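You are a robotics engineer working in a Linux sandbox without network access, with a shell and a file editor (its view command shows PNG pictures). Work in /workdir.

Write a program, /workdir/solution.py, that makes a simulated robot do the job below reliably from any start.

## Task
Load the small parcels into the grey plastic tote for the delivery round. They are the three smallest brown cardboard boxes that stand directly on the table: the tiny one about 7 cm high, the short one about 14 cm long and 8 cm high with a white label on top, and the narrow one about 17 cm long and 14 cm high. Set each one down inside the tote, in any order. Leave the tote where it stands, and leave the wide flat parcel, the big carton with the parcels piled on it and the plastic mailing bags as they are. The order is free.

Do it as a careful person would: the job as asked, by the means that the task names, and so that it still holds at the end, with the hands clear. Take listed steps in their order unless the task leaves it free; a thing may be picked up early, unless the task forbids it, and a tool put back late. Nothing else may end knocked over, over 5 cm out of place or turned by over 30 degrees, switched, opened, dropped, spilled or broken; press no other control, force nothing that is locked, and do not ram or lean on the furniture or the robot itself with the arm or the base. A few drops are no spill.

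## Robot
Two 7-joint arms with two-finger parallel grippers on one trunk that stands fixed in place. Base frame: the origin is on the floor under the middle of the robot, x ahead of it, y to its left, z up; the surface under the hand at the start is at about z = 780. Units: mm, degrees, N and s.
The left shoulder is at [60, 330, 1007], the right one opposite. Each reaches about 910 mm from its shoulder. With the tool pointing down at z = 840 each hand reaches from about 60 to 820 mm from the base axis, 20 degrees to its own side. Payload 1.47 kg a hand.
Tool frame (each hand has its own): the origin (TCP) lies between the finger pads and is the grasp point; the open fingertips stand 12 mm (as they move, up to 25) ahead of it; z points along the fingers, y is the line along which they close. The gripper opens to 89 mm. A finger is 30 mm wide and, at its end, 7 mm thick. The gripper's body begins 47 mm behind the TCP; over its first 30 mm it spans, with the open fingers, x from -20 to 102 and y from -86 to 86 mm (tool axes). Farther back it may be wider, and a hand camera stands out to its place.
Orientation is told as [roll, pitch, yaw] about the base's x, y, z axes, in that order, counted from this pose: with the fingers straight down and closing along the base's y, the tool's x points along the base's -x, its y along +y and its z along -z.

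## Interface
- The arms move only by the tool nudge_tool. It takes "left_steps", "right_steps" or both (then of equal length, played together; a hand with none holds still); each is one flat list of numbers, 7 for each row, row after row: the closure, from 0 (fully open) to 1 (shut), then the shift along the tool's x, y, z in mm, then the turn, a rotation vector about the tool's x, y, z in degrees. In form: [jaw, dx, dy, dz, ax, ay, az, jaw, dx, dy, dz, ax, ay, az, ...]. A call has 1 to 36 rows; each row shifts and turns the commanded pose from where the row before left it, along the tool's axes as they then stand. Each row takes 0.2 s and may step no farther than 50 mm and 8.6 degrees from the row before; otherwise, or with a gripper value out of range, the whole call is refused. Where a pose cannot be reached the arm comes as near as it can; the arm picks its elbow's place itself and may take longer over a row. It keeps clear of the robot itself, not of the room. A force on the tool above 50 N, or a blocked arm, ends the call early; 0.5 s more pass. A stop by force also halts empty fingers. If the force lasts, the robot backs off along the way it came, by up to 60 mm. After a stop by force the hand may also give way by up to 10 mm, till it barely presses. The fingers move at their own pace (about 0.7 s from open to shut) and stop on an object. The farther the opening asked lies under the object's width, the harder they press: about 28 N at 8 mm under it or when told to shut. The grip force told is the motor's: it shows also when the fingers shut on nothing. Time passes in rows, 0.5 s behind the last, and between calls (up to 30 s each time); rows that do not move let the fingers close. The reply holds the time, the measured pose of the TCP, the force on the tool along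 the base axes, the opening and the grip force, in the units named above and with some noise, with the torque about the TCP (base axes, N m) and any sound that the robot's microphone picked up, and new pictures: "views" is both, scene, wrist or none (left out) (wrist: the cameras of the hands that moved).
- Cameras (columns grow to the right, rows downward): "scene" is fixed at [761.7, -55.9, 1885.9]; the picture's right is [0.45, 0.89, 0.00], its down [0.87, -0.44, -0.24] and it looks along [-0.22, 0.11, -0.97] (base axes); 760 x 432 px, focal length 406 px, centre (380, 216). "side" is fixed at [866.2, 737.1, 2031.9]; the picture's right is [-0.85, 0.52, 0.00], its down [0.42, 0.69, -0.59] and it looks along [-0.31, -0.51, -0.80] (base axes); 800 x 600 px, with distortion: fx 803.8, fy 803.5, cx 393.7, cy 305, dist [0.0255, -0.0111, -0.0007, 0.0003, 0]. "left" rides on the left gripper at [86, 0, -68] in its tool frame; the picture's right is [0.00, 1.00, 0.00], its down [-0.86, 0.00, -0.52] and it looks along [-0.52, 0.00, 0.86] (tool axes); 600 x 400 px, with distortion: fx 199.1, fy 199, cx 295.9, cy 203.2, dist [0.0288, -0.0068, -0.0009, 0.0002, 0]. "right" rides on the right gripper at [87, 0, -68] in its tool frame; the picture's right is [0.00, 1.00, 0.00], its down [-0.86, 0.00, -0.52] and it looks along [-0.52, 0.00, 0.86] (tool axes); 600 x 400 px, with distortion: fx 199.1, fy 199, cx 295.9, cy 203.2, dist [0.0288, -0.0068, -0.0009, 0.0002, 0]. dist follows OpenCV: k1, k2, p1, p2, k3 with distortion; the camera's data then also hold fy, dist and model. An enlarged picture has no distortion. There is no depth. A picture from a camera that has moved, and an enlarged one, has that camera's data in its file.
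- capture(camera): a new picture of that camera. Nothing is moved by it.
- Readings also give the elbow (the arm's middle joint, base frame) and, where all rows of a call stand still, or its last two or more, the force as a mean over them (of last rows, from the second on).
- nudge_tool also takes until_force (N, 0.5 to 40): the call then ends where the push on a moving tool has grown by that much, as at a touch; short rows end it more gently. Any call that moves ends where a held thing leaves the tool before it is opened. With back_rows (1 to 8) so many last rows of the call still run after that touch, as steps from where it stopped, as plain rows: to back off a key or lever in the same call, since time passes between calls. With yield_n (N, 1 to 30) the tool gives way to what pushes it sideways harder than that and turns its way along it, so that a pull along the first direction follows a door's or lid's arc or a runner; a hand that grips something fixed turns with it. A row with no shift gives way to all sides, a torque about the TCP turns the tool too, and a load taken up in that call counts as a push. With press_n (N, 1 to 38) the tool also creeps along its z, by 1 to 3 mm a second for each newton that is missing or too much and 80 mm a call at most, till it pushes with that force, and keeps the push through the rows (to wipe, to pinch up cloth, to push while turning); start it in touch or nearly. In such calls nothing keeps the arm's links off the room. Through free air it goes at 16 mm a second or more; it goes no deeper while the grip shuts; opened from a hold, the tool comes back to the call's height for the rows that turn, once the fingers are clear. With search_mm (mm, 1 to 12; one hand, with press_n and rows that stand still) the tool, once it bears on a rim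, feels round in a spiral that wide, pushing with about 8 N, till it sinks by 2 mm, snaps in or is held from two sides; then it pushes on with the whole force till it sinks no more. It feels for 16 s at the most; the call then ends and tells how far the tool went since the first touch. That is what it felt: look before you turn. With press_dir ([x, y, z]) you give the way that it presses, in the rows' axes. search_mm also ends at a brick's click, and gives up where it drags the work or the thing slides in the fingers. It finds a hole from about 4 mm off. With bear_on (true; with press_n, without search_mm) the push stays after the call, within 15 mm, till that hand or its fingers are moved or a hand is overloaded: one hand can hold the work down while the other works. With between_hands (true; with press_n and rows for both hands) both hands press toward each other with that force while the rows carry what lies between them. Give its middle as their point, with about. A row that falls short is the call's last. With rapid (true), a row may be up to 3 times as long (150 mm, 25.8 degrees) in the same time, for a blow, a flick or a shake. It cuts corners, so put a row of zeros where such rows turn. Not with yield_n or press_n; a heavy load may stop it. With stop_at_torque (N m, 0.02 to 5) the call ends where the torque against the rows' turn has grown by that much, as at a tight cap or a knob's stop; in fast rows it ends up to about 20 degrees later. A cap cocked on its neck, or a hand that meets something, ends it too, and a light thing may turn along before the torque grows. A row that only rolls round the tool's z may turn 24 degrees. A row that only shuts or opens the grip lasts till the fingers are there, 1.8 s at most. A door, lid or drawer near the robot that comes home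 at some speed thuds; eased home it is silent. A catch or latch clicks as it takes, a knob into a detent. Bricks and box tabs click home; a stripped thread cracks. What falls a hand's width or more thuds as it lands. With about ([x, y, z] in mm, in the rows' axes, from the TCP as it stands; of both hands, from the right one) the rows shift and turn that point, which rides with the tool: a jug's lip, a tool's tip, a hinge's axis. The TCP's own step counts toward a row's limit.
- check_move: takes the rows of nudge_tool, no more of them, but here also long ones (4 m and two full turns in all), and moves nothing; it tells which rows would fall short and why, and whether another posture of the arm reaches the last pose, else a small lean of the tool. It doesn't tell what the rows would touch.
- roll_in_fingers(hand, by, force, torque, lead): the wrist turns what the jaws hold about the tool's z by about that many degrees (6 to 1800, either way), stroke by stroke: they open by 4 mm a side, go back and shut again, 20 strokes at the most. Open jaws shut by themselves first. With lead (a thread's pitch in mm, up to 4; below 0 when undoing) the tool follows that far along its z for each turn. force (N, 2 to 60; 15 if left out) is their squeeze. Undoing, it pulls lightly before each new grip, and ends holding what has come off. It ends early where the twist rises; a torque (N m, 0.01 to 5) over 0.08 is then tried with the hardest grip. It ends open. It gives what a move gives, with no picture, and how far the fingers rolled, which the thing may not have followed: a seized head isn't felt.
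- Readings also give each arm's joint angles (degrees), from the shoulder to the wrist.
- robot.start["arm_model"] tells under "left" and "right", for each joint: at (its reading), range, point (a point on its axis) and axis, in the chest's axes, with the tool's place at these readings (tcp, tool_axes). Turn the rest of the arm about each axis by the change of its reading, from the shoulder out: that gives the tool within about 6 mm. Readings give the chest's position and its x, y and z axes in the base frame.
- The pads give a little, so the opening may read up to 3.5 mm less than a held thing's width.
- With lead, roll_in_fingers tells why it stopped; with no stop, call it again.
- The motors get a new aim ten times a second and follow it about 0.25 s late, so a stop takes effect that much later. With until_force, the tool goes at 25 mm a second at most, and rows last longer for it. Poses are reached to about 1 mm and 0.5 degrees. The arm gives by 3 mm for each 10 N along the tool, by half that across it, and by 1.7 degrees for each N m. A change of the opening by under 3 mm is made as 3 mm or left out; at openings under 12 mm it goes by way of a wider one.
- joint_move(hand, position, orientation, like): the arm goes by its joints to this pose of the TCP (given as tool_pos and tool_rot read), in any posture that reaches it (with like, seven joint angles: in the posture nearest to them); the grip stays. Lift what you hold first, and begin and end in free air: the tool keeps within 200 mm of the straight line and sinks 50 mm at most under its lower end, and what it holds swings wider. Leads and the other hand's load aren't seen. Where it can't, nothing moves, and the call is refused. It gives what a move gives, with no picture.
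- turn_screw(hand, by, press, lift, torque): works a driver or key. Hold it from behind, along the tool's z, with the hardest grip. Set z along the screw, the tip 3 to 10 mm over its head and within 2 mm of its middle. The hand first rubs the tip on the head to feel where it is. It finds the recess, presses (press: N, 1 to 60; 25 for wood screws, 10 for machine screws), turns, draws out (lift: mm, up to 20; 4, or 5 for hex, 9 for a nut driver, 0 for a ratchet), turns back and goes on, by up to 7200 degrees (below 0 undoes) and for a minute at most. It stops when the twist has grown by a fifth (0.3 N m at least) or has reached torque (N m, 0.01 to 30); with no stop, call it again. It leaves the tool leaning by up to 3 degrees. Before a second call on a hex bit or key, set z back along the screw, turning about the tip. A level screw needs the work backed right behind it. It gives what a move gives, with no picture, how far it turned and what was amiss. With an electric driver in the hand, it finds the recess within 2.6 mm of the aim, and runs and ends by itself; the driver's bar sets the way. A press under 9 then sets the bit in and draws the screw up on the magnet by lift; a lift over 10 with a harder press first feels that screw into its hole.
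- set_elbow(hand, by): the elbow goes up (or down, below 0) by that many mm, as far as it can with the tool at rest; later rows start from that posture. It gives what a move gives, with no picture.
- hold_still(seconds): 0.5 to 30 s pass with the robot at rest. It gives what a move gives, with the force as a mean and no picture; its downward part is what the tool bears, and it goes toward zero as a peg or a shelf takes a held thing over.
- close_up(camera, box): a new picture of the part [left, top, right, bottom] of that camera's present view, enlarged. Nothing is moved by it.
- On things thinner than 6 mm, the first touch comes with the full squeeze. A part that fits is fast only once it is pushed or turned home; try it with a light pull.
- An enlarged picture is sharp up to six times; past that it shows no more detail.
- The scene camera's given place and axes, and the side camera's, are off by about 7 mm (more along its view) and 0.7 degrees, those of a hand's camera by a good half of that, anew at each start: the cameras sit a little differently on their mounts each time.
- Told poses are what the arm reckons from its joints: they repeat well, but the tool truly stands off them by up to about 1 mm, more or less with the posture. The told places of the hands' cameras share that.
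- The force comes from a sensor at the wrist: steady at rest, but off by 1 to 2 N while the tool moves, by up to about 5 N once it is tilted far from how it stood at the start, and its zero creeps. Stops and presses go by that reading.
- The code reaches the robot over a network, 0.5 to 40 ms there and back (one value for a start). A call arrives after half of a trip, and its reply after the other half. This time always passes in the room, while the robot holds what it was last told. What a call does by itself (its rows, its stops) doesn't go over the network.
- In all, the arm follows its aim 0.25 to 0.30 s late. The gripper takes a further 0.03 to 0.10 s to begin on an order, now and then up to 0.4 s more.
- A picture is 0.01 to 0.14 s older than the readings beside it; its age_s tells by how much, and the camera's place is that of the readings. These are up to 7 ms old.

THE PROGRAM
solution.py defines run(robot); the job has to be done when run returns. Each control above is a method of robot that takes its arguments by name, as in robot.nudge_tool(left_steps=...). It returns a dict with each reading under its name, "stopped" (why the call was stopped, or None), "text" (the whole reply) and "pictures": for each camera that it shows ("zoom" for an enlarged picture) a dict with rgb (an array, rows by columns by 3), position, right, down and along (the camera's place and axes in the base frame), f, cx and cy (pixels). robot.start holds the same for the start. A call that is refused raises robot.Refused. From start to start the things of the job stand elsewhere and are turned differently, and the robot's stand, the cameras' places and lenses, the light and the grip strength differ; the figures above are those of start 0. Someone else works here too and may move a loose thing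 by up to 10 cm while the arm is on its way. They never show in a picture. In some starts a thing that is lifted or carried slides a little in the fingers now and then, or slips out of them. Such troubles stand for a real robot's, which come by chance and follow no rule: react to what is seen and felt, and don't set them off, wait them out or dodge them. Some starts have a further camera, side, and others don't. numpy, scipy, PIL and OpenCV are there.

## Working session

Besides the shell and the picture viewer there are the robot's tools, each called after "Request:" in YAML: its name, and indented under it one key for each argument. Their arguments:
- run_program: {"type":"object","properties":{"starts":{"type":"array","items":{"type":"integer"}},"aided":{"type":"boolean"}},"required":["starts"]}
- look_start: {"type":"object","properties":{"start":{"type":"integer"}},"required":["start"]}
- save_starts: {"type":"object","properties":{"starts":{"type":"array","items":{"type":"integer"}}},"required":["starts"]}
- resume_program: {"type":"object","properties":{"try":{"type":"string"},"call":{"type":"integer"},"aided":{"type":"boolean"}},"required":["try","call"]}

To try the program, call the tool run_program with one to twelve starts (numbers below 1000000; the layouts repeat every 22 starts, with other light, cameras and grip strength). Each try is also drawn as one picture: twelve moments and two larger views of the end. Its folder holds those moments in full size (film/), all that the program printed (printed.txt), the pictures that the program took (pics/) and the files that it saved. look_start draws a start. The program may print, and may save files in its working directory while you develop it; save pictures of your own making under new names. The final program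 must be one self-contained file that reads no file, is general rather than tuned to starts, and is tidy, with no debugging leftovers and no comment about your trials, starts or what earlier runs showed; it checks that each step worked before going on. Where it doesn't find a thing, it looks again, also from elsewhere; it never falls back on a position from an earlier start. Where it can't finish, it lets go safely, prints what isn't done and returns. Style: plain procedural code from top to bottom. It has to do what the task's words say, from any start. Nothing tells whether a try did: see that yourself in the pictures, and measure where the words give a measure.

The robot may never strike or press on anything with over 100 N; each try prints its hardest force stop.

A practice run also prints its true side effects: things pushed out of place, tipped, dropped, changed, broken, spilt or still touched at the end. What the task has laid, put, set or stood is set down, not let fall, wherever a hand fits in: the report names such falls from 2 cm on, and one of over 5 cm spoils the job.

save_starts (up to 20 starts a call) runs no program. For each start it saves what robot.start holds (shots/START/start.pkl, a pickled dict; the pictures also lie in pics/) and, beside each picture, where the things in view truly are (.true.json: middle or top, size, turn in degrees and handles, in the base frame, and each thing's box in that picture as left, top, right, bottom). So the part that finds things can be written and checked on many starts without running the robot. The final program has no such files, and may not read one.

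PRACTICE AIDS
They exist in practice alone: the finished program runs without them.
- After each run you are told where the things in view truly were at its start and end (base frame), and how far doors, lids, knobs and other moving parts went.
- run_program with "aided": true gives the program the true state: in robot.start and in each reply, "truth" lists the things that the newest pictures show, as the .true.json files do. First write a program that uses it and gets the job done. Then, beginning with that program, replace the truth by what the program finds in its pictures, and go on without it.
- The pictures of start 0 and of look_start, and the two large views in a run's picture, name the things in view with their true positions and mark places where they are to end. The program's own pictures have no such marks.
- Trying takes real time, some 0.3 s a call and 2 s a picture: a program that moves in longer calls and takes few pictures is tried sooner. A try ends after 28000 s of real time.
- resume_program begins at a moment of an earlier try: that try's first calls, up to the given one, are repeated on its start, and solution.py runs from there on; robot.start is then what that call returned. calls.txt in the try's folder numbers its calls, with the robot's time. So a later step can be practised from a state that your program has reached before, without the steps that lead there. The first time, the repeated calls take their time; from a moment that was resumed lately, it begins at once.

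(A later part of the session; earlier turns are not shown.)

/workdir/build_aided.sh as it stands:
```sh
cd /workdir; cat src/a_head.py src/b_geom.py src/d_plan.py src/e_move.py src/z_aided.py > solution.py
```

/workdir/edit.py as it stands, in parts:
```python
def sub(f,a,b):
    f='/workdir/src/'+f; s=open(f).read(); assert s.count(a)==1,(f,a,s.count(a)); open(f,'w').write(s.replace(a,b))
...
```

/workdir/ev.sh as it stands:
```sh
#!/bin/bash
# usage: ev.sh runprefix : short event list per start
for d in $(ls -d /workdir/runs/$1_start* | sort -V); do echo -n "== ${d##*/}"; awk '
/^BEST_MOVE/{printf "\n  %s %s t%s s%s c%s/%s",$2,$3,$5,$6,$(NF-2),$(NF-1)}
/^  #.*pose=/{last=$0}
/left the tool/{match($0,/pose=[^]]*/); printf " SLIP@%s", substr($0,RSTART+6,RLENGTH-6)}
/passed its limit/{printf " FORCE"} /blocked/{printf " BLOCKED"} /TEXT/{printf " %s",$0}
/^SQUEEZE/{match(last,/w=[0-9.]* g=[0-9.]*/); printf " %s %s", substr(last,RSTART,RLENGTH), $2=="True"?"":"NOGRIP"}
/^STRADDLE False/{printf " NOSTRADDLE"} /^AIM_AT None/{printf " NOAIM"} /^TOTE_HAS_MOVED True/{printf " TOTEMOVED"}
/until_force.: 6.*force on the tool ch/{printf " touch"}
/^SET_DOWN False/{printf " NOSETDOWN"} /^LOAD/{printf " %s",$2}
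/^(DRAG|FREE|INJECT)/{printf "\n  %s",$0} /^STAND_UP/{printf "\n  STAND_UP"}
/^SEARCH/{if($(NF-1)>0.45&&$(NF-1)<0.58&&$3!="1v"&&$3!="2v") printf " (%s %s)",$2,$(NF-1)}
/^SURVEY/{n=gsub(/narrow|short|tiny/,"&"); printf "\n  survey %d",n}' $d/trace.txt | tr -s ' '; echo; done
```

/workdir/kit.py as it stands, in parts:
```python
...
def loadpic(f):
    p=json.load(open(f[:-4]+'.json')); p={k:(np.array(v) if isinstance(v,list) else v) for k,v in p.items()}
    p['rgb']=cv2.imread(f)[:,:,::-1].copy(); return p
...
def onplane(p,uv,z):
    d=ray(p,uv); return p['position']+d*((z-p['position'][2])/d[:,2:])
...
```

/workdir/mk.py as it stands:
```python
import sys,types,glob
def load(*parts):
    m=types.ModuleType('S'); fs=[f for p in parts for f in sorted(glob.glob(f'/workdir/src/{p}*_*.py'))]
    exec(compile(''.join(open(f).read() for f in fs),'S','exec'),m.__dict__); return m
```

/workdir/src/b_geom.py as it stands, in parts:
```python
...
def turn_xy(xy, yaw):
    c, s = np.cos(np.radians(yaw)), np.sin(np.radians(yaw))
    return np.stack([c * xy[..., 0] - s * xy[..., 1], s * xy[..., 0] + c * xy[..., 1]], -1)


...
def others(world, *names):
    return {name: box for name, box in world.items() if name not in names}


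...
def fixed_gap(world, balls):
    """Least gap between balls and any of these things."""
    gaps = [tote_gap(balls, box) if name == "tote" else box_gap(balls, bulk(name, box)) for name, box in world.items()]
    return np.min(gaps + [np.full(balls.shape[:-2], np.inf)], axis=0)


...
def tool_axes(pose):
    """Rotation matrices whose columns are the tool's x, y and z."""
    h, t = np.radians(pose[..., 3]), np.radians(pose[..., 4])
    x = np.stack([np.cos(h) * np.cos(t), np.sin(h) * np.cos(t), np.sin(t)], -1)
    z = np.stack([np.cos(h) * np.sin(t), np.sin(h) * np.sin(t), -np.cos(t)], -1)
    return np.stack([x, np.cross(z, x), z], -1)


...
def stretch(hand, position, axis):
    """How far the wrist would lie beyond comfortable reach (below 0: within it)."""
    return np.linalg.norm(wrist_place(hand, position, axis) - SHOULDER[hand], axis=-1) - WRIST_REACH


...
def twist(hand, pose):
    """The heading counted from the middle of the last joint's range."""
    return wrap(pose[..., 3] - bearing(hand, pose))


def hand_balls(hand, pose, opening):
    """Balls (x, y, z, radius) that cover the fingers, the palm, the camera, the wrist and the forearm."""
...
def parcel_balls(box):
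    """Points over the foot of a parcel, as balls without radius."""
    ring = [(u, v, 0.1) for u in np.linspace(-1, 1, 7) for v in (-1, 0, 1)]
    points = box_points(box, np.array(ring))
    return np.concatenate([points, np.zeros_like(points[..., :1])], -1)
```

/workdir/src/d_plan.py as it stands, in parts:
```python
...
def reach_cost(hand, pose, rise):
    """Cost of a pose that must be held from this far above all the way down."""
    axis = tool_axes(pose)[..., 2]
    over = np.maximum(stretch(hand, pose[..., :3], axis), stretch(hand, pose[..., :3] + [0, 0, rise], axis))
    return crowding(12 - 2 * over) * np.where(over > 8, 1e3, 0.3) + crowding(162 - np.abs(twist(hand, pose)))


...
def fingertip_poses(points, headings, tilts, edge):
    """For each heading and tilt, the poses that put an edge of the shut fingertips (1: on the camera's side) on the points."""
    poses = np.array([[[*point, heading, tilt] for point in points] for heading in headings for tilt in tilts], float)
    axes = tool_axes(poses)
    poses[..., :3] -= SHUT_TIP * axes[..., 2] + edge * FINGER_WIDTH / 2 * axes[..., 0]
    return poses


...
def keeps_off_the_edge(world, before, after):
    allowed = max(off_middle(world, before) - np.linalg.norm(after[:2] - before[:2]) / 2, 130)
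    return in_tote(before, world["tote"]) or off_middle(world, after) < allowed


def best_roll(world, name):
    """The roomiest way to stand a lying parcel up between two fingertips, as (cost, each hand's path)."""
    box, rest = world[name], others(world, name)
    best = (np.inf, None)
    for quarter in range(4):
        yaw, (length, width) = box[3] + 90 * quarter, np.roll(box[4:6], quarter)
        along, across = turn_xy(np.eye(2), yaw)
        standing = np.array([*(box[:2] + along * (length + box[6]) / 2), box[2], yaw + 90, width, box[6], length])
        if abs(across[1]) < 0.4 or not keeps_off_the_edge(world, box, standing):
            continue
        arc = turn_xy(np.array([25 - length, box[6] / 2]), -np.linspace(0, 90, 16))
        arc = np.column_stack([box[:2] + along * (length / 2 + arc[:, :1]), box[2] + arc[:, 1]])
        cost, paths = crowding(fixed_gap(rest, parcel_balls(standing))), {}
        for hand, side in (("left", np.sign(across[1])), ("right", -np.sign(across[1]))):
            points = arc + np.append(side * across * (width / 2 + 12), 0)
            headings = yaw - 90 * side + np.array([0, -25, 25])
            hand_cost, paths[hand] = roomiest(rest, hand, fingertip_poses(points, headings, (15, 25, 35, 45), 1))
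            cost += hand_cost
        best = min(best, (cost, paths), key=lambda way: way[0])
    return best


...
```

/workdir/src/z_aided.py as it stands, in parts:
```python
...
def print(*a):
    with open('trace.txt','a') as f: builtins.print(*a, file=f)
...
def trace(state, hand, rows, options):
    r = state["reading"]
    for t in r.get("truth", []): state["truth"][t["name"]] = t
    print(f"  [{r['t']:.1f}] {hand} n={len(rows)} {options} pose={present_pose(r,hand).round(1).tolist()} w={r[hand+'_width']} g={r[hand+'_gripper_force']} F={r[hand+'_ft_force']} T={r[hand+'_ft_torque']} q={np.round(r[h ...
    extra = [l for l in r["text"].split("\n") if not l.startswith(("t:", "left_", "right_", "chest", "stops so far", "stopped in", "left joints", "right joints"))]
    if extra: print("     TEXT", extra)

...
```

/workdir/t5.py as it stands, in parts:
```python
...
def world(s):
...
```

```bash
cd /workdir && ./ev.sh 014; ls runs | tail -30
```

```text
== 014_start59
 survey 3
 tiny right t0.0, s0.0] c1.0/8.1 w=68.0 g=17.2 TEXT ['heard: thud']
 INJECT (np.float64(66.0), np.float64(68.0), np.float64(100.0)) [355.0, -165.0, 1084.3, 0.2, -0.1] False (tiny 0.46)
 survey 3
 tiny left t10.0, s18.0] c6.0/12.1 w=68.3 g=16.8 SLIP@454.5, -150.6, 950.7, 171.4, 10.0 False (tiny 0.47)
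 survey 3
 tiny left t15.0, s9.0] c4.9/11.0 w=68.3 g=16.8 True
 short right t5.0, s0.0] c3.1/4.4 w=81.3 g=15.5 TEXT ['heard: thud']
 INJECT (np.float64(83.0), np.float64(85.0), np.float64(142.0)) [591.6, -102.0, 1103.5, 18.8, 5.2] False
 survey 3
 short right t0.0, s-12.8] c10.0/12.1 w=81.6 g=15.3 TOTEMOVED
 short right t0.0, s-12.8] c8.3/10.4 True
 narrow left t0.0, s0.0] c2.1/2.1 w=79.9 g=16.6 True
 survey 3
== 014_start60
 survey 3
 short right t0.0, s0.0] c0.3/10.1 w=81.6 g=12.1 True
 tiny right t30.0, s27.0] c7.6/9.8 w=68.1 g=19.2 TEXT ['heard: thud']
 INJECT (np.float64(66.0), np.float64(68.0), np.float64(100.0)) [596.0, -223.3, 1094.6, 103.9, 30.9] False
 survey 3
 tiny right t0.0, s0.0] c1.1/7.6 w=68.1 g=16.5 SLIP@680.3, -207.8, 967.4, -80.7, 0.0 False
 survey 3
 tiny right t0.0, s0.0] c1.1/7.6 w=68.4 g=16.3 SLIP@696.8, -206.1, 1083.5, -82.8, 0.1 False
 survey 3
 tiny right t0.0, s0.0] c1.1/7.5 w=66.9 g=18.1 True
 narrow left t0.0, s0.0] c6.5/6.5 w=80.1 g=17.1 True (tiny 0.56)
 survey 3
== 014_start62 (carton 0.53)
 survey 3
 tiny right t0.0, s0.0] c1.3/13.1 w=68.0 g=18.2 True
 short right t0.0, s0.0] c0.1/5.8 w=81.2 g=16.4 True
 narrow right t0.0, s0.0] c5.3/5.3 w=80.0 g=17.0 True (carton 0.53)
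 survey 3
== 014_start63
 survey 3
 tiny right t30.0, s27.0] c6.7/10.9 w=67.9 g=16.9 SLIP@811.0, -225.9, 989.7, 68.8, 31.8 False (tiny 0.48)
 survey 3
 tiny right t35.0, s0.0] c3.6/7.8 w=67.9 g=16.1 SLIP@583.9, -232.7, 1095.8, 80.9, 35.0 TEXT ['heard: thud']
 INJECT (np.float64(66.0), np.float64(68.0), np.float64(100.0)) [583.9, -232.7, 1095.8, 80.9, 35.0] False (tiny 0.53)
 survey 3
 short right t0.0, s0.0] c1.5/9.2 w=81.2 g=16.2 TEXT ['heard: thud']
 INJECT (np.float64(83.0), np.float64(85.0), np.float64(142.0)) [358.8, -355.0, 1101.5, 18.3, 0.1] False (tiny 0.55)
 survey 3
 tiny right t0.0, s0.0] c1.3/8.0 w=68.4 g=16.9 True
 short right t0.0, s0.0] c0.2/3.0 w=82.1 g=10.2 True
 narrow right t0.0, s0.0] c2.9/2.9 w=80.3 g=16.5 True (narrow 0.57)
 survey 3
== 014_start64
 survey 3
 short right t0.0, s12.8] c1.9/12.5 w=81.5 g=14.2 True
 tiny right t35.0, s27.0] c7.7/9.8 w=68.0 g=18.0 True
 narrow left t0.0, s0.0] c1.8/1.8 w=80.0 g=17.1 TEXT ['heard: thud']
 INJECT (np.float64(80.0), np.float64(139.0), np.float64(168.0)) [601.9, -29.0, 1157.5, -114.8, 2.0] False (narrow 0.56)
 survey 3
 narrow left t5.0, s15.1] c2.8/2.8 w=80.0 g=16.8 True (tiny 0.56)
 survey 3
== 014_start65
 survey 3
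 tiny right t0.0, s0.0] c1.3/8.9 w=68.5 g=18.3 TEXT ['heard: thud']
 INJECT (np.float64(66.0), np.float64(68.0), np.float64(100.0)) [551.8, -131.1, 1083.4, -21.5, 0.3] False
 survey 3
 short right t5.0, s12.8] c2.9/5.7 w=81.9 g=11.8 True
 tiny right t0.0, s0.0] c1.2/1.3 w=66.4 g=18.1 True
 narrow right t0.0, s0.0] c0.1/0.1 w=80.0 g=16.2 True
 survey 3
== 014_start66
 survey 3
 tiny right t30.0, s27.0] c7.8/11.9 w=68.0 g=18.4 TEXT ['heard: thud']
 INJECT (np.float64(66.0), np.float64(68.0), np.float64(100.0)) [476.4, -299.5, 1094.4, -67.0, 30.0] False (tiny 0.47)
 survey 3
 tiny right t0.0, s0.0] c1.0/9.7 w=68.0 g=16.4 True
 short right t0.0, s0.0] c1.3/6.9 w=81.5 g=13.7 
 INJECT (np.float64(83.0), np.float64(85.0), np.float64(142.0)) [413.0, -333.2, 1101.4, 0.0, 0.2] False
 survey 3
 short right t0.0, s0.0] c1.7/6.7 touch w=83.6 g=13.8 True
 narrow left t0.0, s0.0] c3.3/3.3 w=80.0 g=16.8 TEXT ['heard: thud']
 INJECT (np.float64(80.0), np.float64(139.0), np.float64(168.0)) [610.6, -46.0, 1156.8, 2.1, 12.4] False (narrow 0.47)
 survey 3 touch
 DRAG left [699.8, 37.9, 888.0, 330.0, 15.0] -> [695.0, -31.9] 0.4s
 FREE narrow [692.9, 41.9, 780.0, 41.0, 168.0, 139.0, 80.0] True 2.5s
 survey 3 touch
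 DRAG right [696.6, -17.2, 888.0, 60.0, 15.0] -> [683.9, 15.5] 0.5s
 FREE narrow [692.6, -24.1, 780.0, 43.7, 168.0, 139.0, 80.0] True 3.1s
 survey 3 touch
 DRAG right [688.5, 9.1, 888.0, 60.0, 15.0] -> [702.8, -22.8] 0.5s
 FREE narrow [684.5, 2.2, 780.0, 46.7, 168.0, 139.0, 80.0] True 2.6s
 survey 3 touch
 DRAG right [702.8, -17.9, 888.0, 60.0, 15.0] -> [670.8, -3.6] 0.6s
 FREE narrow [698.8, -24.8, 780.0, 43.5, 168.0, 139.0, 80.0] True 3.2s
 survey 3 touch
 DRAG right [678.7, -4.9, 888.0, 60.0, 15.0] -> [710.9, -18.6] 0.4s
 FREE narrow [674.7, -11.8, 780.0, 44.3, 168.0, 139.0, 80.0] True 2.6s
 survey 3
 survey 3
== 014_start67
 survey 3
 tiny right t0.0, s0.0] c1.0/8.8 w=67.9 g=18.9 SLIP@650.5, -120.6, 1037.4, 11.3, -0.3 TEXT ['heard: thud'] False
 survey 3
 tiny right t0.0, s0.0] c1.0/9.2 w=68.2 g=16.7 True
 short left t15.0, s0.0] c1.2/3.8 w=81.9 g=14.0 True
 narrow left t0.0, s0.0] c2.5/2.5 w=80.5 g=16.6 True
 survey 3
== 014_start68
 survey 3
 short right t0.0, s0.0] c0.2/10.3 w=81.8 g=16.8 True
 tiny right t30.0, s27.0] c6.9/10.1 w=68.1 g=18.3 TEXT ['heard: thud']
 INJECT (np.float64(66.0), np.float64(68.0), np.float64(100.0)) [610.1, -222.6, 1094.5, 85.0, 30.1] False (tiny 0.47)
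 survey 3
 tiny right t0.0, s-18.0] c3.5/6.6 w=68.8 g=21.7 True
 narrow right t15.0, s0.0] c2.9/2.9 w=79.9 g=16.6 
 INJECT (np.float64(80.0), np.float64(139.0), np.float64(168.0)) [479.6, -302.9, 1162.5, 2.1, 15.3] False (short 0.57) (narrow 0.52)
 survey 3
 narrow right t0.0, s-12.5] c2.8/2.8 w=80.3 g=16.4 True
 survey 3
== 014_start69
 survey 3
 tiny right t35.0, s27.0] c8.7/11.4 w=68.1 g=18.2 SLIP@812.2, -123.0, 983.8, 68.3, 35.8 False
 survey 3
 tiny right t30.0, s9.0] c4.5/7.2 w=68.1 g=16.3 TEXT ['heard: thud']
 INJECT (np.float64(66.0), np.float64(68.0), np.float64(100.0)) [546.4, -137.3, 1095.9, 19.9, 30.2] False
 survey 3
 short right t0.0, s25.6] c3.8/11.8 w=82.4 g=14.0 TEXT ['heard: thud']
 INJECT (np.float64(83.0), np.float64(85.0), np.float64(142.0)) [350.4, -281.2, 1104.6, -0.1, 0.0] False (short 0.51)
 survey 3
 tiny right t0.0, s-27.0] c5.1/58.4 w=68.1 g=16.5 TOTEMOVED
 tiny right t0.0, s-27.0] c1.6/64.8 touch False (short 0.50)
 survey 3
 short right t0.0, s12.8] c73.7/94.4 w=81.1 g=14.5 True
 narrow left t0.0, s0.0] c15.8/15.8 w=80.1 g=16.5 
 INJECT (np.float64(80.0), np.float64(139.0), np.float64(168.0)) [388.5, -206.7, 1157.1, 2.1, 4.5] False (short 0.57) (narrow 0.46)
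 survey 3 touch
 DRAG right [310.0, -218.6, 889.0, 0.0, 0.0] -> [380.0, -218.4] 0.3s
 FREE narrow [310.0, -218.6, 784.0, 0.2, 168.0, 139.0, 80.0] True 0.6s (short 0.55) (narrow 0.47)
 survey 3 touch
 DRAG right [309.7, -216.8, 889.0, 0.0, 0.0] -> [379.7, -216.6] 0.4s
 FREE narrow [309.7, -216.8, 784.0, 0.2, 168.0, 139.0, 80.0] True 0.7s (short 0.54) (narrow 0.47)
 survey 3 touch
 DRAG right [309.2, -216.5, 889.0, 0.0, 0.0] -> [379.2, -216.7] 0.4s
 FREE narrow [309.2, -216.5, 784.0, -0.2, 168.0, 139.0, 80.0] True 1.0s (short 0.54) (narrow 0.48)
 survey 3 touch
 DRAG right [309.4, -217.3, 889.0, 0.0, 0.0] -> [374.1, -190.7] 0.3s
 FREE narrow [309.4, -217.3, 784.0, -0.1, 168.0, 139.0, 80.0] True 0.9s (short 0.57)
 survey 3
 DRAG right [310.2, -199.6, 893.2, 300.0, -30.0] -> [430.1, -196.7] 0.4s
 FREE narrow [310.4, -200.0, 784.0, 1.4, 168.0, 139.0, 80.0] True 0.5s (short 0.57)
 survey 3 (short 0.55) (narrow 0.48)
 survey 3
== 014_start70
 survey 3
 tiny right t10.0, s0.0] c4.5/12.5 w=68.1 g=18.0 SLIP@776.1, -130.2, 1086.0, 28.9, 22.3 TEXT ['heard: thud'] False (tiny 0.47)
 survey 3
 tiny right t15.0, s0.0] c2.5/9.9 w=68.1 g=18.6 SLIP@735.3, -126.0, 1091.2, 56.9, 22.2 TEXT ['heard: thud']
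 INJECT (np.float64(66.0), np.float64(68.0), np.float64(100.0)) [735.3, -126.0, 1091.2, 56.9, 22.2] False
 survey 3
 tiny right t15.0, s0.0] c2.5/9.9 w=68.1 g=18.6 True
 short right t25.0, s0.0] c3.1/4.9 w=81.6 g=12.2 True
 narrow left t0.0, s0.0] c1.8/1.8 w=80.3 g=18.4 TEXT ['heard: thud']
 INJECT (np.float64(80.0), np.float64(139.0), np.float64(168.0)) [329.4, -248.3, 1157.1, -8.9, 5.5] False (narrow 0.57)
 survey 3
 narrow left t10.0, s15.1] c6.7/6.7 w=80.1 g=18.8 True
 survey 3
== 014_start71
 survey 3
 short right t0.0, s0.0] c1.3/11.2 w=81.8 g=11.7 True
 tiny right t40.0, s27.0] c7.3/9.7 w=68.1 g=19.0 SLIP@812.0, -121.7, 1007.9, 68.4, 40.1 False
 survey 3
 tiny right t40.0, s0.0] c5.4/7.8 w=68.1 g=16.5 SLIP@810.8, -151.2, 958.8, 73.8, 40.2 False
 survey 3 touch
 DRAG right [828.1, -122.0, 877.2, 180.0, -30.0] -> [679.6, -20.3] 0.4s
 FREE tiny [827.6, -122.0, 780.0, 78.1, 100.0, 66.0, 68.0] True 1.0s (tiny 0.50)
 survey 3
 tiny right t0.0, s0.0] c0.6/7.2 w=68.1 g=16.4 SLIP@677.5, -23.6, 980.8, -102.4, -1.1 False (tiny 0.51)
 survey 3
 tiny right t0.0, s0.0] c0.6/7.3 w=68.1 g=16.7 SLIP@678.6, -24.4, 1013.2, -102.8, -2.7 TEXT ['heard: thud'] False (tiny 0.51)
 survey 3
 tiny right t0.0, s0.0] c0.6/7.3 w=68.1 g=16.6 TEXT ['heard: thud']
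 INJECT (np.float64(66.0), np.float64(68.0), np.float64(100.0)) [359.8, -93.3, 1086.3, -88.9, -0.2] False (tiny 0.49)
 survey 3
 tiny left t0.0, s-18.0] c2.0/4.4 w=68.1 g=16.2 True
 narrow left t0.0, s0.0] c2.2/2.2 w=79.9 g=16.6 True
 survey 3
010_start44
010_start45
010_start46
010_start47
010_start48
010_start49
010_start50
010_start51
011_start6
012_start6
013_start51
013_start52
013_start53
013_start54
013_start55
013_start56
013_start57
013_start58
014_start59
014_start60
014_start62
014_start63
014_start64
014_start65
014_start66
014_start67
014_start68
014_start69
014_start70
014_start71
```

```bash
cd /workdir && cat t5.py; grep -a "^SURVEY" runs/014_start66/trace.txt | tail -3; cat > t8.py <<'E'
import mk, numpy as np, itertools, time
S=mk.load('a','b','d')
np.set_printoptions(precision=0,suppress=True,linewidth=200)
import re,ast
l=[l for l in open('runs/014_start66/trace.txt') if l.startswith('SURVEY')][-1]
w={k:np.array(v,float) for k,v in ast.literal_eval(l[7:l.index(' cams')]).items()}
print(w)
box,rest=w['narrow'],S.others(w,'narrow')
for quarter in range(4):
    yaw, (length, width) = box[3] + 90 * quarter, np.roll(box[4:6], quarter)
    along, across = S.turn_xy(np.eye(2), yaw)
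    standing = np.array([*(box[:2] + along * (length + box[6]) / 2), box[2], yaw + 90, width, box[6], length])
    print('q',quarter,yaw,standing,'edge',S.keeps_off_the_edge(w,box,standing),'gap',S.fixed_gap(rest,S.parcel_balls(standing)))
    arc = S.turn_xy(np.array([25 - length, box[6] / 2]), -np.linspace(0, 90, 16))
    arc = np.column_stack([box[:2] + along * (length / 2 + arc[:, :1]), box[2] + arc[:, 1]])
    for hand, side in (("left", np.sign(across[1])), ("right", -np.sign(across[1]))):
        points = arc + np.append(side * across * (width / 2 + 12), 0)
        for dh in (-50,-25,0,25,50):
            P=S.fingertip_poses(points,[yaw-90*side+dh],(15,25,35,45),1)
            print('  ',hand,dh,'gap',S.fixed_gap(rest,S.hand_balls(hand,P,0)).min(1),'reach',S.reach_cost(hand,P,65).max(1),'twist',S.twist(hand,P)[0,0].round(), 'stretch', S.stretch(hand,P[...,:3],S.tool_axes(P)[...,2]).max(1))
E
python t8.py
```

```text
from kit import *
import mk,time; S=mk.load('a','b','c','d','e')
def world(s):
    w=tworld(truth(s))
    for d in RUNS:
        if 'flat' not in w and d.endswith(f'start{s}'):
            for e in pickle.load(open(d+'/log.pkl','rb')):
                if 'wide flat parcel' in e['truth']: w=tworld(truth(s)|{'wide flat parcel':e['truth']['wide flat parcel']}); break
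    if 'flat' not in w: return None
    cor=S.box_points(w['carton'],np.array([[-1,1,0.]]))[0][:2]+[-8,10]
    w['carton']=np.r_[cor+S.turn_xy(np.array([329/2,-120]),62.8),780,62.8,329,240,233]; return w
if __name__=='__main__':
  for s in range(22):
    if s==17: continue
    w=world(s)
    if not w: continue
    moving=list(S.PARCELS); out=f'{s:2d} '
    while moving:
        mv,c=S.best_move(w,moving); h=mv['hand']
        out+=f"| {mv['name']} {h[0]} t{mv['grip'][1]} s{mv['grip'][2]:.0f} tw{S.twist(h,S.grasp_pose(w[mv['name']],mv['grip'])):.0f}>{S.twist(h,S.grasp_pose(mv['spot'],mv['grip'])):.0f} c{mv['cost']:.1f}/{c:.1f} "
        w[mv['name']]=mv['spot']; moving.remove(mv['name'])
    print(out)
SURVEY {'tote': [400, -249, 780, 90, 400, 300, 180], 'flat': [775, -333, 780, 172, 206, 146, 62], 'carton': [1048, -71, 780, 63, 329, 240, 233], 'short': [415, -336, 784, 1, 142, 85, 83], 'tiny': [437, -141, 784, 89, 100, 66, 68], 'narrow': [675, -12, 780, 44, 168, 139, 80]} cams {'left': [3.6, -0.5, -6.1], 'right': [1.4, -1.9, -3.3], 'scene': [6.5, 19.1, 0.0]} 25.2s
SURVEY {'tote': [400, -249, 780, 90, 400, 300, 180], 'flat': [774, -333, 780, 172, 206, 146, 62], 'carton': [1048, -71, 780, 63, 329, 240, 233], 'short': [415, -335, 784, 181, 142, 85, 83], 'tiny': [437, -142, 784, 89, 100, 66, 68], 'narrow': [705, -21, 780, 41, 168, 139, 80]} cams {'left': [3.6, -0.5, -6.1], 'right': [1.4, -1.9, -3.3], 'scene': [6.5, 19.1, 0.0]} 24.2s
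SURVEY {'tote': [401, -249, 780, 90, 400, 300, 180], 'flat': [774, -333, 780, 172, 206, 146, 62], 'carton': [1049, -70, 780, 63, 329, 240, 233], 'short': [415, -335, 784, 1, 142, 85, 83], 'tiny': [437, -142, 784, 89, 100, 66, 68], 'narrow': [705, -21, 780, 40, 168, 139, 80]} cams {'left': [3.6, -0.5, -6.1], 'right': [1.4, -1.9, -3.3], 'scene': [6.5, 19.1, 0.0]} 25.4s
{'tote': array([ 401., -249.,  780.,   90.,  400.,  300.,  180.]), 'flat': array([ 774., -333.,  780.,  172.,  206.,  146.,   62.]), 'carton': array([1049.,  -70.,  780.,   63.,  329.,  240.,  233.]), 'short': array([ 415., -335.,  784.,    1.,  142.,   85.,   83.]), 'tiny': array([ 437., -142.,  784.,   89.,  100.,   66.,   68.]), 'narrow': array([705., -21., 780.,  40., 168., 139.,  80.])}
q 0 40.0 [800.  59. 780. 130. 139.  80. 168.] edge False gap 78.69678642085086
   left -50 gap [30. 40. 54. 71.] reach [2.e+08 2.e+08 2.e+08 2.e+08] twist -71.0 stretch [23. 20. 18. 17.]
   left -25 gap [48. 50. 56. 66.] reach [9. 0. 0. 0.] twist -46.0 stretch [-13. -36. -55. -71.]
   left 0 gap [29. 39. 49. 59.] reach [0. 0. 0. 0.] twist -20.0 stretch [ -42.  -79. -112. -139.]
   left 25 gap [15. 16. 22. 27.] reach [0. 0. 0. 0.] twist 6.0 stretch [ -56. -101. -140. -172.]
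   left 50 gap [-3. -3. -3. -3.] reach [0. 0. 0. 0.] twist 32.0 stretch [ -53.  -96. -134. -165.]
   right -50 gap [ 9. -3. -9. -9.] reach [2.e+08 2.e+08 2.e+08 2.e+08] twist 64.0 stretch [119.  97.  77.  61.]
   right -25 gap [-22. -51. -64. -64.] reach [2.e+08 2.e+08 2.e+08 2.e+08] twist 89.0 stretch [155. 152. 149. 147.]
   right 0 gap [ -43.  -82. -118. -120.] reach [2.e+08 2.e+08 2.e+08 2.e+08] twist 114.0 stretch [193. 208. 223. 237.]
   right 25 gap [ -50.  -92. -131. -165.] reach [2.e+08 2.e+08 2.e+08 2.e+08] twist 138.0 stretch [225. 257. 286. 314.]
   right 50 gap [ -41.  -79. -113. -143.] reach [2.e+08 2.e+08 2.e+08 2.e+08] twist 163.0 stretch [246. 288. 328. 364.]
q 1 130.0 [635.  63. 780. 220. 168.  80. 139.] edge True gap 52.587152911422486
   left -50 gap [  -1.  -42.  -79. -111.] reach [2.e+08 2.e+08 2.e+08 2.e+08] twist -167.0 stretch [190. 237. 280. 321.]
   left -25 gap [ 17. -15. -44. -69.] reach [2.e+08 2.e+08 2.e+08 2.e+08] twist -142.0 stretch [175. 213. 250. 284.]
   left 0 gap [46. 29. 14.  1.] reach [2.e+08 2.e+08 2.e+08 2.e+08] twist -118.0 stretch [146. 170. 194. 217.]
   left 25 gap [73. 74. 74. 74.] reach [2.e+08 2.e+08 2.e+08 2.e+08] twist -93.0 stretch [111. 116. 123. 132.]
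   left 50 gap [ 86.  93.  99. 105.] reach [2.e+08 2.e+08 2.e+08 2.e+08] twist -68.0 stretch [74. 60. 50. 43.]
   right -50 gap [ -9. -26. -43. -34.] reach [0. 0. 0. 0.] twist -31.0 stretch [-144. -180. -208. -229.]
   right -25 gap [ -9. -25. -43. -37.] reach [0. 0. 0. 0.] twist -5.0 stretch [-156. -198. -231. -253.]
   right 0 gap [ -9. -21. -32. -55.] reach [0. 0. 0. 0.] twist 21.0 stretch [-151. -189. -220. -242.]
   right 25 gap [-11. -15. -24. -25.] reach [0. 0. 0. 0.] twist 47.0 stretch [-129. -156. -178. -193.]
   right 50 gap [ -3. -14. -21. -22.] reach [0. 0. 0. 0.] twist 72.0 stretch [ -96. -106. -112. -114.]
q 2 220.0 [ 610. -101.  780.  310.  139.   80.  168.] edge True gap -1.4137812536554293
   left -50 gap [15. 17. 18. 20.] reach [0. 0. 0. 0.] twist -80.0 stretch [-36. -40. -41. -39.]
   left -25 gap [12. 15. 16. 17.] reach [0. 0. 0. 0.] twist -55.0 stretch [ -71.  -94. -111. -123.]
   left 0 gap [ 8. 11. 12. 13.] reach [0. 0. 0. 0.] twist -29.0 stretch [ -97. -133. -162. -183.]
   left 25 gap [ 2.  4.  4. -4.] reach [0. 0. 0. 0.] twist -4.0 stretch [-108. -149. -183. -205.]
   left 50 gap [ -3.  -5. -10. -10.] reach [0. 0. 0. 0.] twist 22.0 stretch [-102. -140. -171. -193.]
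   right -50 gap [34. 27. 26. 26.] reach [2.e+08 2.e+08 2.e+06 7.e-01] twist 60.0 stretch [44. 26. 11.  0.]
   right -25 gap [  3. -20. -19. -23.] reach [2.e+08 2.e+08 2.e+08 2.e+08] twist 86.0 stretch [80. 80. 82. 86.]
   right 0 gap [-18. -57. -71. -70.] reach [2.e+08 2.e+08 2.e+08 2.e+08] twist 110.0 stretch [117. 136. 155. 174.]
   right 25 gap [ -24.  -67. -106. -133.] reach [2.e+08 2.e+08 2.e+08 2.e+08] twist 135.0 stretch [149. 183. 216. 248.]
   right 50 gap [ -15.  -53.  -88. -118.] reach [2.e+08 2.e+08 2.e+08 2.e+08] twist 160.0 stretch [168. 213. 255. 295.]
q 3 310.0 [ 775. -105.  780.  400.  168.   80.  139.] edge True gap 36.3148884237975
   left -50 gap [ -61. -102. -139. -171.] reach [2.e+08 2.e+08 2.e+08 2.e+08] twist -170.0 stretch [259. 303. 345. 384.]
   left -25 gap [ -43.  -75. -104. -129.] reach [2.e+08 2.e+08 2.e+08 2.e+08] twist -146.0 stretch [242. 278. 312. 343.]
   left 0 gap [-14. -31. -46. -59.] reach [2.e+08 2.e+08 2.e+08 2.e+08] twist -121.0 stretch [212. 233. 254. 273.]
   left 25 gap [13. 14. 14. 15.] reach [2.e+08 2.e+08 2.e+08 2.e+08] twist -96.0 stretch [176. 178. 181. 185.]
   left 50 gap [27. 33. 40. 45.] reach [2.e+08 2.e+08 2.e+08 2.e+08] twist -71.0 stretch [139. 122. 107.  96.]
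   right -50 gap [-26. -25. -27. -32.] reach [0. 0. 0. 0.] twist -39.0 stretch [-110. -151. -186. -214.]
   right -25 gap [-25. -25. -35. -30.] reach [0. 0. 0. 0.] twist -13.0 stretch [-118. -163. -202. -232.]
   right 0 gap [-26. -25. -25. -26.] reach [0. 0. 0. 0.] twist 13.0 stretch [-109. -149. -184. -211.]
   right 25 gap [-25. -26. -43. -58.] reach [0. 0. 0. 0.] twist 39.0 stretch [ -84. -111. -134. -152.]
   right 50 gap [ -4.  -4.  -4. -13.] reach [0. 0. 0. 0.] twist 64.0 stretch [-50. -58. -63. -67.]
```

View /workdir/start0/pics/000_scene.png

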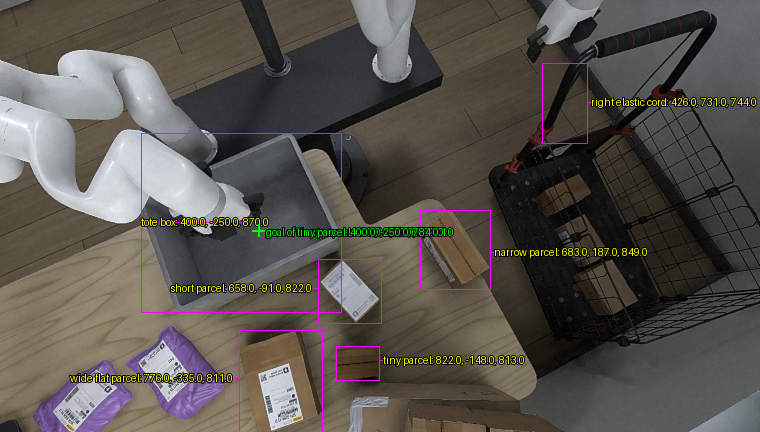

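```bash
cd /workdir && cat top.py; python - <<'E'
from t5 import *
np.set_printoptions(precision=0,suppress=True,linewidth=200)
for s in range(22):
    if s==17: continue
    w=world(s)
    if w: print(s,{k:v[[0,1,3]] for k,v in w.items()})
E
```

```text
from t5 import *
def draw(w,title='',extra=(),k=0.4):
    im=np.full((int(900*k),int(950*k),3),255,np.uint8)
    px=lambda p:(int((p[0]-150)*k),int((350-p[1])*k))
    for n,b in list(w.items())+list(extra):
        c=S.box_points(b,np.array([[-1,-1,0],[1,-1,0],[1,1,0],[-1,1,0.]])); cv2.polylines(im,[np.array([px(p) for p in c])],True,(0,0,0) if n in w else (0,0,255),1,cv2.LINE_AA); cv2.putText(im,n[:2],px(b),0,0.4,(200,0,0))
    cv2.putText(im,title,(5,20),0,0.7,(0,0,255),2); cv2.rectangle(im,(0,0),(im.shape[1]-1,im.shape[0]-1),(180,180,180)); return im
if __name__=='__main__':
    ims=[draw(world(s),str(s)) for s in range(22) if s!=17 and world(s)]
    cv2.imwrite('tops.png',grid(ims,5,(380,360)))
0 {'tiny': array([ 822., -148., -111.]), 'short': array([658., -91.,  17.]), 'narrow': array([683., 187., 184.]), 'tote': array([ 400., -250.,  -90.]), 'flat': array([ 776., -335.,   -8.]), 'carton': array([1052.,  -73.,   63.])}
2 {'tiny': array([ 822., -198., -111.]), 'short': array([467., -72., 167.]), 'narrow': array([614., 140., 183.]), 'tote': array([ 411., -343.,    2.]), 'flat': array([ 776., -385.,   -8.]), 'carton': array([1052., -123.,   63.])}
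3 {'tiny': array([ 822.,  -98., -111.]), 'short': array([647., -25., 139.]), 'narrow': array([584., 130.,  14.]), 'tote': array([ 400., -200.,  -90.]), 'flat': array([ 776., -285.,   -8.]), 'carton': array([1052.,  -23.,   63.])}
4 {'tiny': array([ 776., -130.,   29.]), 'short': array([758.,  16.,   0.]), 'narrow': array([527., 175., 253.]), 'tote': array([ 376., -171.,   81.]), 'flat': array([ 776., -285.,   -8.]), 'carton': array([1052.,  -23.,   63.])}
5 {'tiny': array([ 822.,  -98., -111.]), 'short': array([655., -49.,  25.]), 'narrow': array([598., 156.,  42.]), 'tote': array([ 400., -200.,  -90.]), 'flat': array([ 776., -285.,   -8.]), 'carton': array([1052.,  -23.,   63.])}
6 {'tiny': array([ 620., -178.,  177.]), 'short': array([ 753., -143.,  262.]), 'narrow': array([600., 107.,  85.]), 'tote': array([ 400., -250.,  -90.]), 'flat': array([ 776., -335.,   -8.]), 'carton': array([1052.,  -73.,   63.])}
7 {'tiny': array([ 822., -148., -111.]), 'short': array([686.,   1.,  97.]), 'narrow': array([513.,  79., -40.]), 'tote': array([ 400., -250.,  -90.]), 'flat': array([ 776., -335.,   -8.]), 'carton': array([1052.,  -73.,   63.])}
8 {'tiny': array([ 620., -234., -169.]), 'short': array([739., -84.,  96.]), 'narrow': array([632.,  76., 269.]), 'tote': array([ 371., -218.,   88.]), 'flat': array([ 726., -385.,   -8.]), 'carton': array([1002., -123.,   63.])}
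9 {'tiny': array([ 822., -148., -111.]), 'short': array([ 675., -102.,   16.]), 'narrow': array([564., 125., 244.]), 'tote': array([ 400., -250.,  -90.]), 'flat': array([ 776., -335.,   -8.]), 'carton': array([1052.,  -73.,   63.])}
10 {'tiny': array([ 711., -181.,   31.]), 'short': array([739., -17., 165.]), 'narrow': array([660., 137., 147.]), 'tote': array([ 365., -231.,   89.]), 'flat': array([ 776., -335.,   -8.]), 'carton': array([1052.,  -73.,   63.])}
11 {'tiny': array([ 669., -130.,   20.]), 'short': array([722.,   9.,  22.]), 'narrow': array([504., 121.,  48.]), 'tote': array([ 381., -237.,   88.]), 'flat': array([ 776., -335.,   -8.]), 'carton': array([1052.,  -73.,   63.])}
12 {'tiny': array([ 815., -231.,    5.]), 'short': array([808., -53., 172.]), 'narrow': array([621.,  97., -31.]), 'tote': array([ 478., -280.,   96.]), 'flat': array([ 826., -385.,   -8.]), 'carton': array([1102., -123.,   63.])}
13 {'tiny': array([ 822., -148., -111.]), 'short': array([678., -83., 232.]), 'narrow': array([818., 212.,  -4.]), 'tote': array([ 414., -166.,   93.]), 'flat': array([ 776., -335.,   -8.]), 'carton': array([1052.,  -73.,   63.])}
14 {'tiny': array([ 822., -198., -111.]), 'short': array([ 709., -130.,   84.]), 'narrow': array([692.,  80., 172.]), 'tote': array([ 400., -300.,  -90.]), 'flat': array([ 776., -385.,   -8.]), 'carton': array([1052., -123.,   63.])}
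15 {'tiny': array([ 685., -154.,  143.]), 'short': array([698., -10., 199.]), 'narrow': array([598., 190., 186.]), 'tote': array([ 414., -250.,  -90.]), 'flat': array([ 776., -335.,   -8.]), 'carton': array([1052.,  -73.,   63.])}
16 {'tiny': array([ 822., -198., -111.]), 'short': array([ 673., -222.,    6.]), 'narrow': array([650.,  77., -62.]), 'tote': array([ 363., -159.,   88.]), 'flat': array([ 776., -385.,   -8.]), 'carton': array([1052., -123.,   63.])}
18 {'tiny': array([ 712., -229., -149.]), 'short': array([ 628., -100.,  -15.]), 'narrow': array([592.,  31., 193.]), 'tote': array([ 350., -300.,  -90.]), 'flat': array([ 726., -385.,   -8.]), 'carton': array([1002., -123.,   63.])}
19 {'tiny': array([ 822., -198., -111.]), 'short': array([699., -60., -73.]), 'narrow': array([508., 121., -71.]), 'tote': array([ 378., -260.,  109.]), 'flat': array([ 776., -385.,   -8.]), 'carton': array([1052., -123.,   63.])}
20 {'tiny': array([ 822.,  -98., -111.]), 'short': array([ 668., -132.,  172.]), 'narrow': array([655., 176., -51.]), 'tote': array([ 400., -200.,  -90.]), 'flat': array([ 776., -285.,   -8.]), 'carton': array([1052.,  -23.,   63.])}
21 {'tiny': array([720., -93., -60.]), 'short': array([594., -88.,  88.]), 'narrow': array([501., 114.,  74.]), 'tote': array([ 350., -300.,  -90.]), 'flat': array([ 726., -385.,   -8.]), 'carton': array([1002., -123.,   63.])}
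```

```bash
cd /workdir && python - <<'E'
from kit import *
p=loadpic('start0/pics/000_scene.png')
print(onplane(p,[(318,150),(333,160),(362,218),(372,224),(432,200),(444,206),(537,385),(530,400),(500,412)],780).round())
E
python - <<'E'
import sys; sys.path.insert(0,'/workdir')
from t5 import *
import ast
l=[l for l in open('/workdir/runs/014_start66/trace.txt') if l.startswith('SURVEY')][-1]
w={k:np.array(v,float) for k,v in ast.literal_eval(l[7:l.index(' cams')]).items()}
# where could a lying narrow be stood up?
for yaw in range(0,180,20):
    print('yaw',yaw)
    for y in range(160,-81,-40):
        row=''
        for x in range(500,821,40):
            w['narrow']=np.array([x,y,780,yaw,168,139,80.])
            if S.fixed_gap(S.others(w,'narrow'),S.parcel_balls(w['narrow']))<0: row+='  # '; continue
            c=S.best_roll(w,'narrow')[0]
            row+='%4d'%min(c,999) if np.isfinite(c) else '  - '
        print('%5d'%y,row)
E
```

```text
[[ 252.   -2.  780.]
 [ 301.   24.  780.]
 [ 495.   22.  780.]
 [ 523.   40.  780.]
 [ 537.  223.  780.]
 [ 568.  245.  780.]
 [1088.  226.  780.]
 [1110.  192.  780.]
 [1100.  110.  780.]]
yaw 0
  160    1  -   -   -   -   -   -   -   - 
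  120  739 739  -   -   -   -   -   -   - 
   80  999 999 999 999  -   -   13   4 999
   40  664 999 999 999 999  13   2   3 999
    0  999  #  999  #  999  44   2  16 999
  -40   #   #  999  #  999  63   2   3  # 
  -80   #   #  999  #  999 146   2   8  # 
yaw 20
  160   -   -   -   -   -   -   -   -  999
  120   -   -   -   -   -   -  999 999 999
   80   -   -   -   -   -  999 999 999 999
   40   #   #   #  999  -   39 999 999 999
    0   #   #  999 999 999 109 999 999 999
  -40   #   #   #   #  999  77 999 999  # 
  -80   #   #  999  #  999 999 999 999  # 
yaw 40
  160   16  16 999 999 999 999 999 999 999
  120  187 169 999 999 999 999 999 999 999
   80  999 999 999 999 999 999 999 999 999
   40   #   #  999 999 999 999 999 999 999
    0   #   #   #  999 999 999 999 999 999
  -40   #   #   #  999 999 999 999 999  # 
  -80   #   #   #   #   #  999 999 999  # 
yaw 60
  160    7   2   1 999 999 999 999 999 999
  120  320  71  28 999 999 999 999 999 999
   80  999 999 999 999 999 999 999 999 999
   40  999 999 999 999 999 999 999 999 999
    0   #  999  #  999 999 999 999 999 999
  -40   #   #   #   #  999 999 999 999 999
  -80   #   #   #   #  999 999 999 999 999
yaw 80
  160    1   1  -   -   -   -   -   -   - 
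  120  999 999 999 999  -   -   -   -   - 
   80  999 999 999 999 999  -   -  999 999
   40  999 999 999 999 999 169  37 999 999
    0   #   #  999  #  999 187  10 999 999
  -40   #   #   #   #  999 194   8 999 999
  -80   #   #  999  #  999 194   8 999  # 
yaw 100
  160   -   -   -   -   -   -   -   -  999
  120  999  -   -   -   -   -   -  999 999
   80  999 999 999 999  -  519   2 999 999
   40   #   #   #  999  33  35   1 999 999
    0   #   #  999 999  33  38   1 999 999
  -40   #   #   #  999  33  47   1 999  # 
  -80   #   #   #   #   10  78   2 999  # 
yaw 120
  160    1 999 999 999 999 999  -  999 999
  120  149 999 999 999 999 999 999 999 999
   80  481 999 999 999 999 999 999 999 999
   40  999 999 395 999 104 999 999 999 999
    0   #   #   #  999 103 999 999 999 999
  -40   #   #   #   #  999 999 999 999  # 
  -80   #   #   #   #  999 999 999 999  # 
yaw 140
  160    1   1 999 999 999 999 999 999 999
  120   32  30 999 999 999 999 999 999 999
   80  564 652 999 999 999 999 999 999 999
   40   #   #  999 999 999 999 999 999 999
    0   #   #   #  999 999 999 999 999 999
  -40   #   #   #   #  999 999 999 999  # 
  -80   #   #   #  999  #  999 999 999  # 
yaw 160
  160    1   1   1  -   -   -   -   -   - 
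  120    1   1   1   2  -   -   -   -   - 
   80  999 999 999 999 999  -   -   -   - 
   40  999 999 999 999 999 999 999 999 999
    0   #   #   #  999 999 105 999 999 999
  -40   #   #  752  #  999 175 999 999 999
  -80   #   #   #   #   -  999 999 999  # 
```

```bash
cd /workdir && cat edit.py && python - <<'E'
from edit import *
sub('d_plan.py','np.array([0, -25, 25])','np.array([0, -25, 25, -50, 50])')
E
cat > t9.py <<'E'
from t5 import *
import ast
l=[l for l in open('/workdir/runs/014_start66/trace.txt') if l.startswith('SURVEY')][-1]
w={k:np.array(v,float) for k,v in ast.literal_eval(l[7:l.index(' cams')]).items()}
for yaw in range(0,180,20):
    print('yaw',yaw)
    for y in range(160,-81,-40):
        row=''
        for x in range(580,821,40):
            w['narrow']=np.array([x,y,780,yaw,168,139,80.])
            if S.fixed_gap(S.others(w,'narrow'),S.parcel_balls(w['narrow']))<0: row+='  # '; continue
            c=S.best_roll(w,'narrow')[0]
            row+='%4d'%min(c,999) if np.isfinite(c) else '  - '
        print('%5d'%y,row)
E
python t9.py
```

```text
def sub(f,a,b):
    f='/workdir/src/'+f; s=open(f).read(); assert s.count(a)==1,(f,a,s.count(a)); open(f,'w').write(s.replace(a,b))
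def app(f,t): open('/workdir/src/'+f,'a').write(t)
yaw 0
  160   -   -   -   -   -   -   - 
  120   -   -   -   -   -   -   - 
   80  999 999  -   -    1   2  41
   40  999 999 999  13   2   2  40
    0  999  #  999  44   1   2  58
  -40  999  #  999  63   1   2  # 
  -80  999  #  999 145   1   7  # 
yaw 20
  160   -   -   -   -   -   -  999
  120   -   -   -   -   30 999 999
   80   -   -   -    1   9 999 999
   40   #  999  -    3   1 999 999
    0  999 999 999  73   2  46 999
  -40   #   #  999  73   2 300  # 
  -80  999  #  999 453   3  70  # 
yaw 40
  160    1   3 999 999 999 999 999
  120   48  10 999 999 999 999 999
   80  999  44   9 999 999 999 999
   40  999 999  36  17 999 999 999
    0   #  475 999 102 999 999 999
  -40   #   17 999 999 999 999  # 
  -80   #   #   #  999 999 999  # 
yaw 60
  160    1   1 999 999 999 999 999
  120    9   3   1 999 999 999 999
   80  999 999 266 999 999 999 999
   40  999 999 999 999   3 999 999
    0   #  999 999 169  46 999 999
  -40   #   #  999 171  46 999 999
  -80   #   #  999 235  20 999 999
yaw 80
  160   -   -   -   -   -   -   - 
  120   59  48  -   -   -   -   - 
   80  999 999 999  -   -    2   4
   40  999 999 999 169   6   2   3
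    0  999  #  999 187   9   1   3
  -40   #   #  999  16   7   1   6
  -80  999  #  999 194   7   2  # 
yaw 100
  160   -   -   -   -   -   -  999
  120   -   -   -   -   -  280 999
   80  999 999  -   47   2   1 999
   40   #  999  33  35   1   1  37
    0  999 999  33  38   1   2 999
  -40   #  999  33   4   1   2  # 
  -80   #   #   10   2   1  13  # 
yaw 120
  160    2 999 999 999  -  999 999
  120    3 999 999   2 999 999 999
   80  475 999 999   1  17 999 999
   40  395 110 104   1   2 999 999
    0   #  110   7   6   2 999 999
  -40   #   #    3 168   4 999  # 
  -80   #   #    3 999   3 999  # 
yaw 140
  160    1   1 999 999 999 999 999
  120    1   1 999 999 999 999 999
   80   10   2 999 999 999 999 999
   40  794 335 136 999 999 999 999
    0   #  999 172 999 999 999 999
  -40   #   #  999 109 999 999  # 
  -80   #  125  #  999 999 999  # 
yaw 160
  160    1  -   -   -   -   -   - 
  120    1   1  -   -   -   -   - 
   80  247 247  95  -   -   -   - 
   40  999 999 999 999   1   2 999
    0   #  999 999 105   2   3 999
  -40  751  #  999 173   3 999 999
  -80   #   #   -  168   3 999  # 
```

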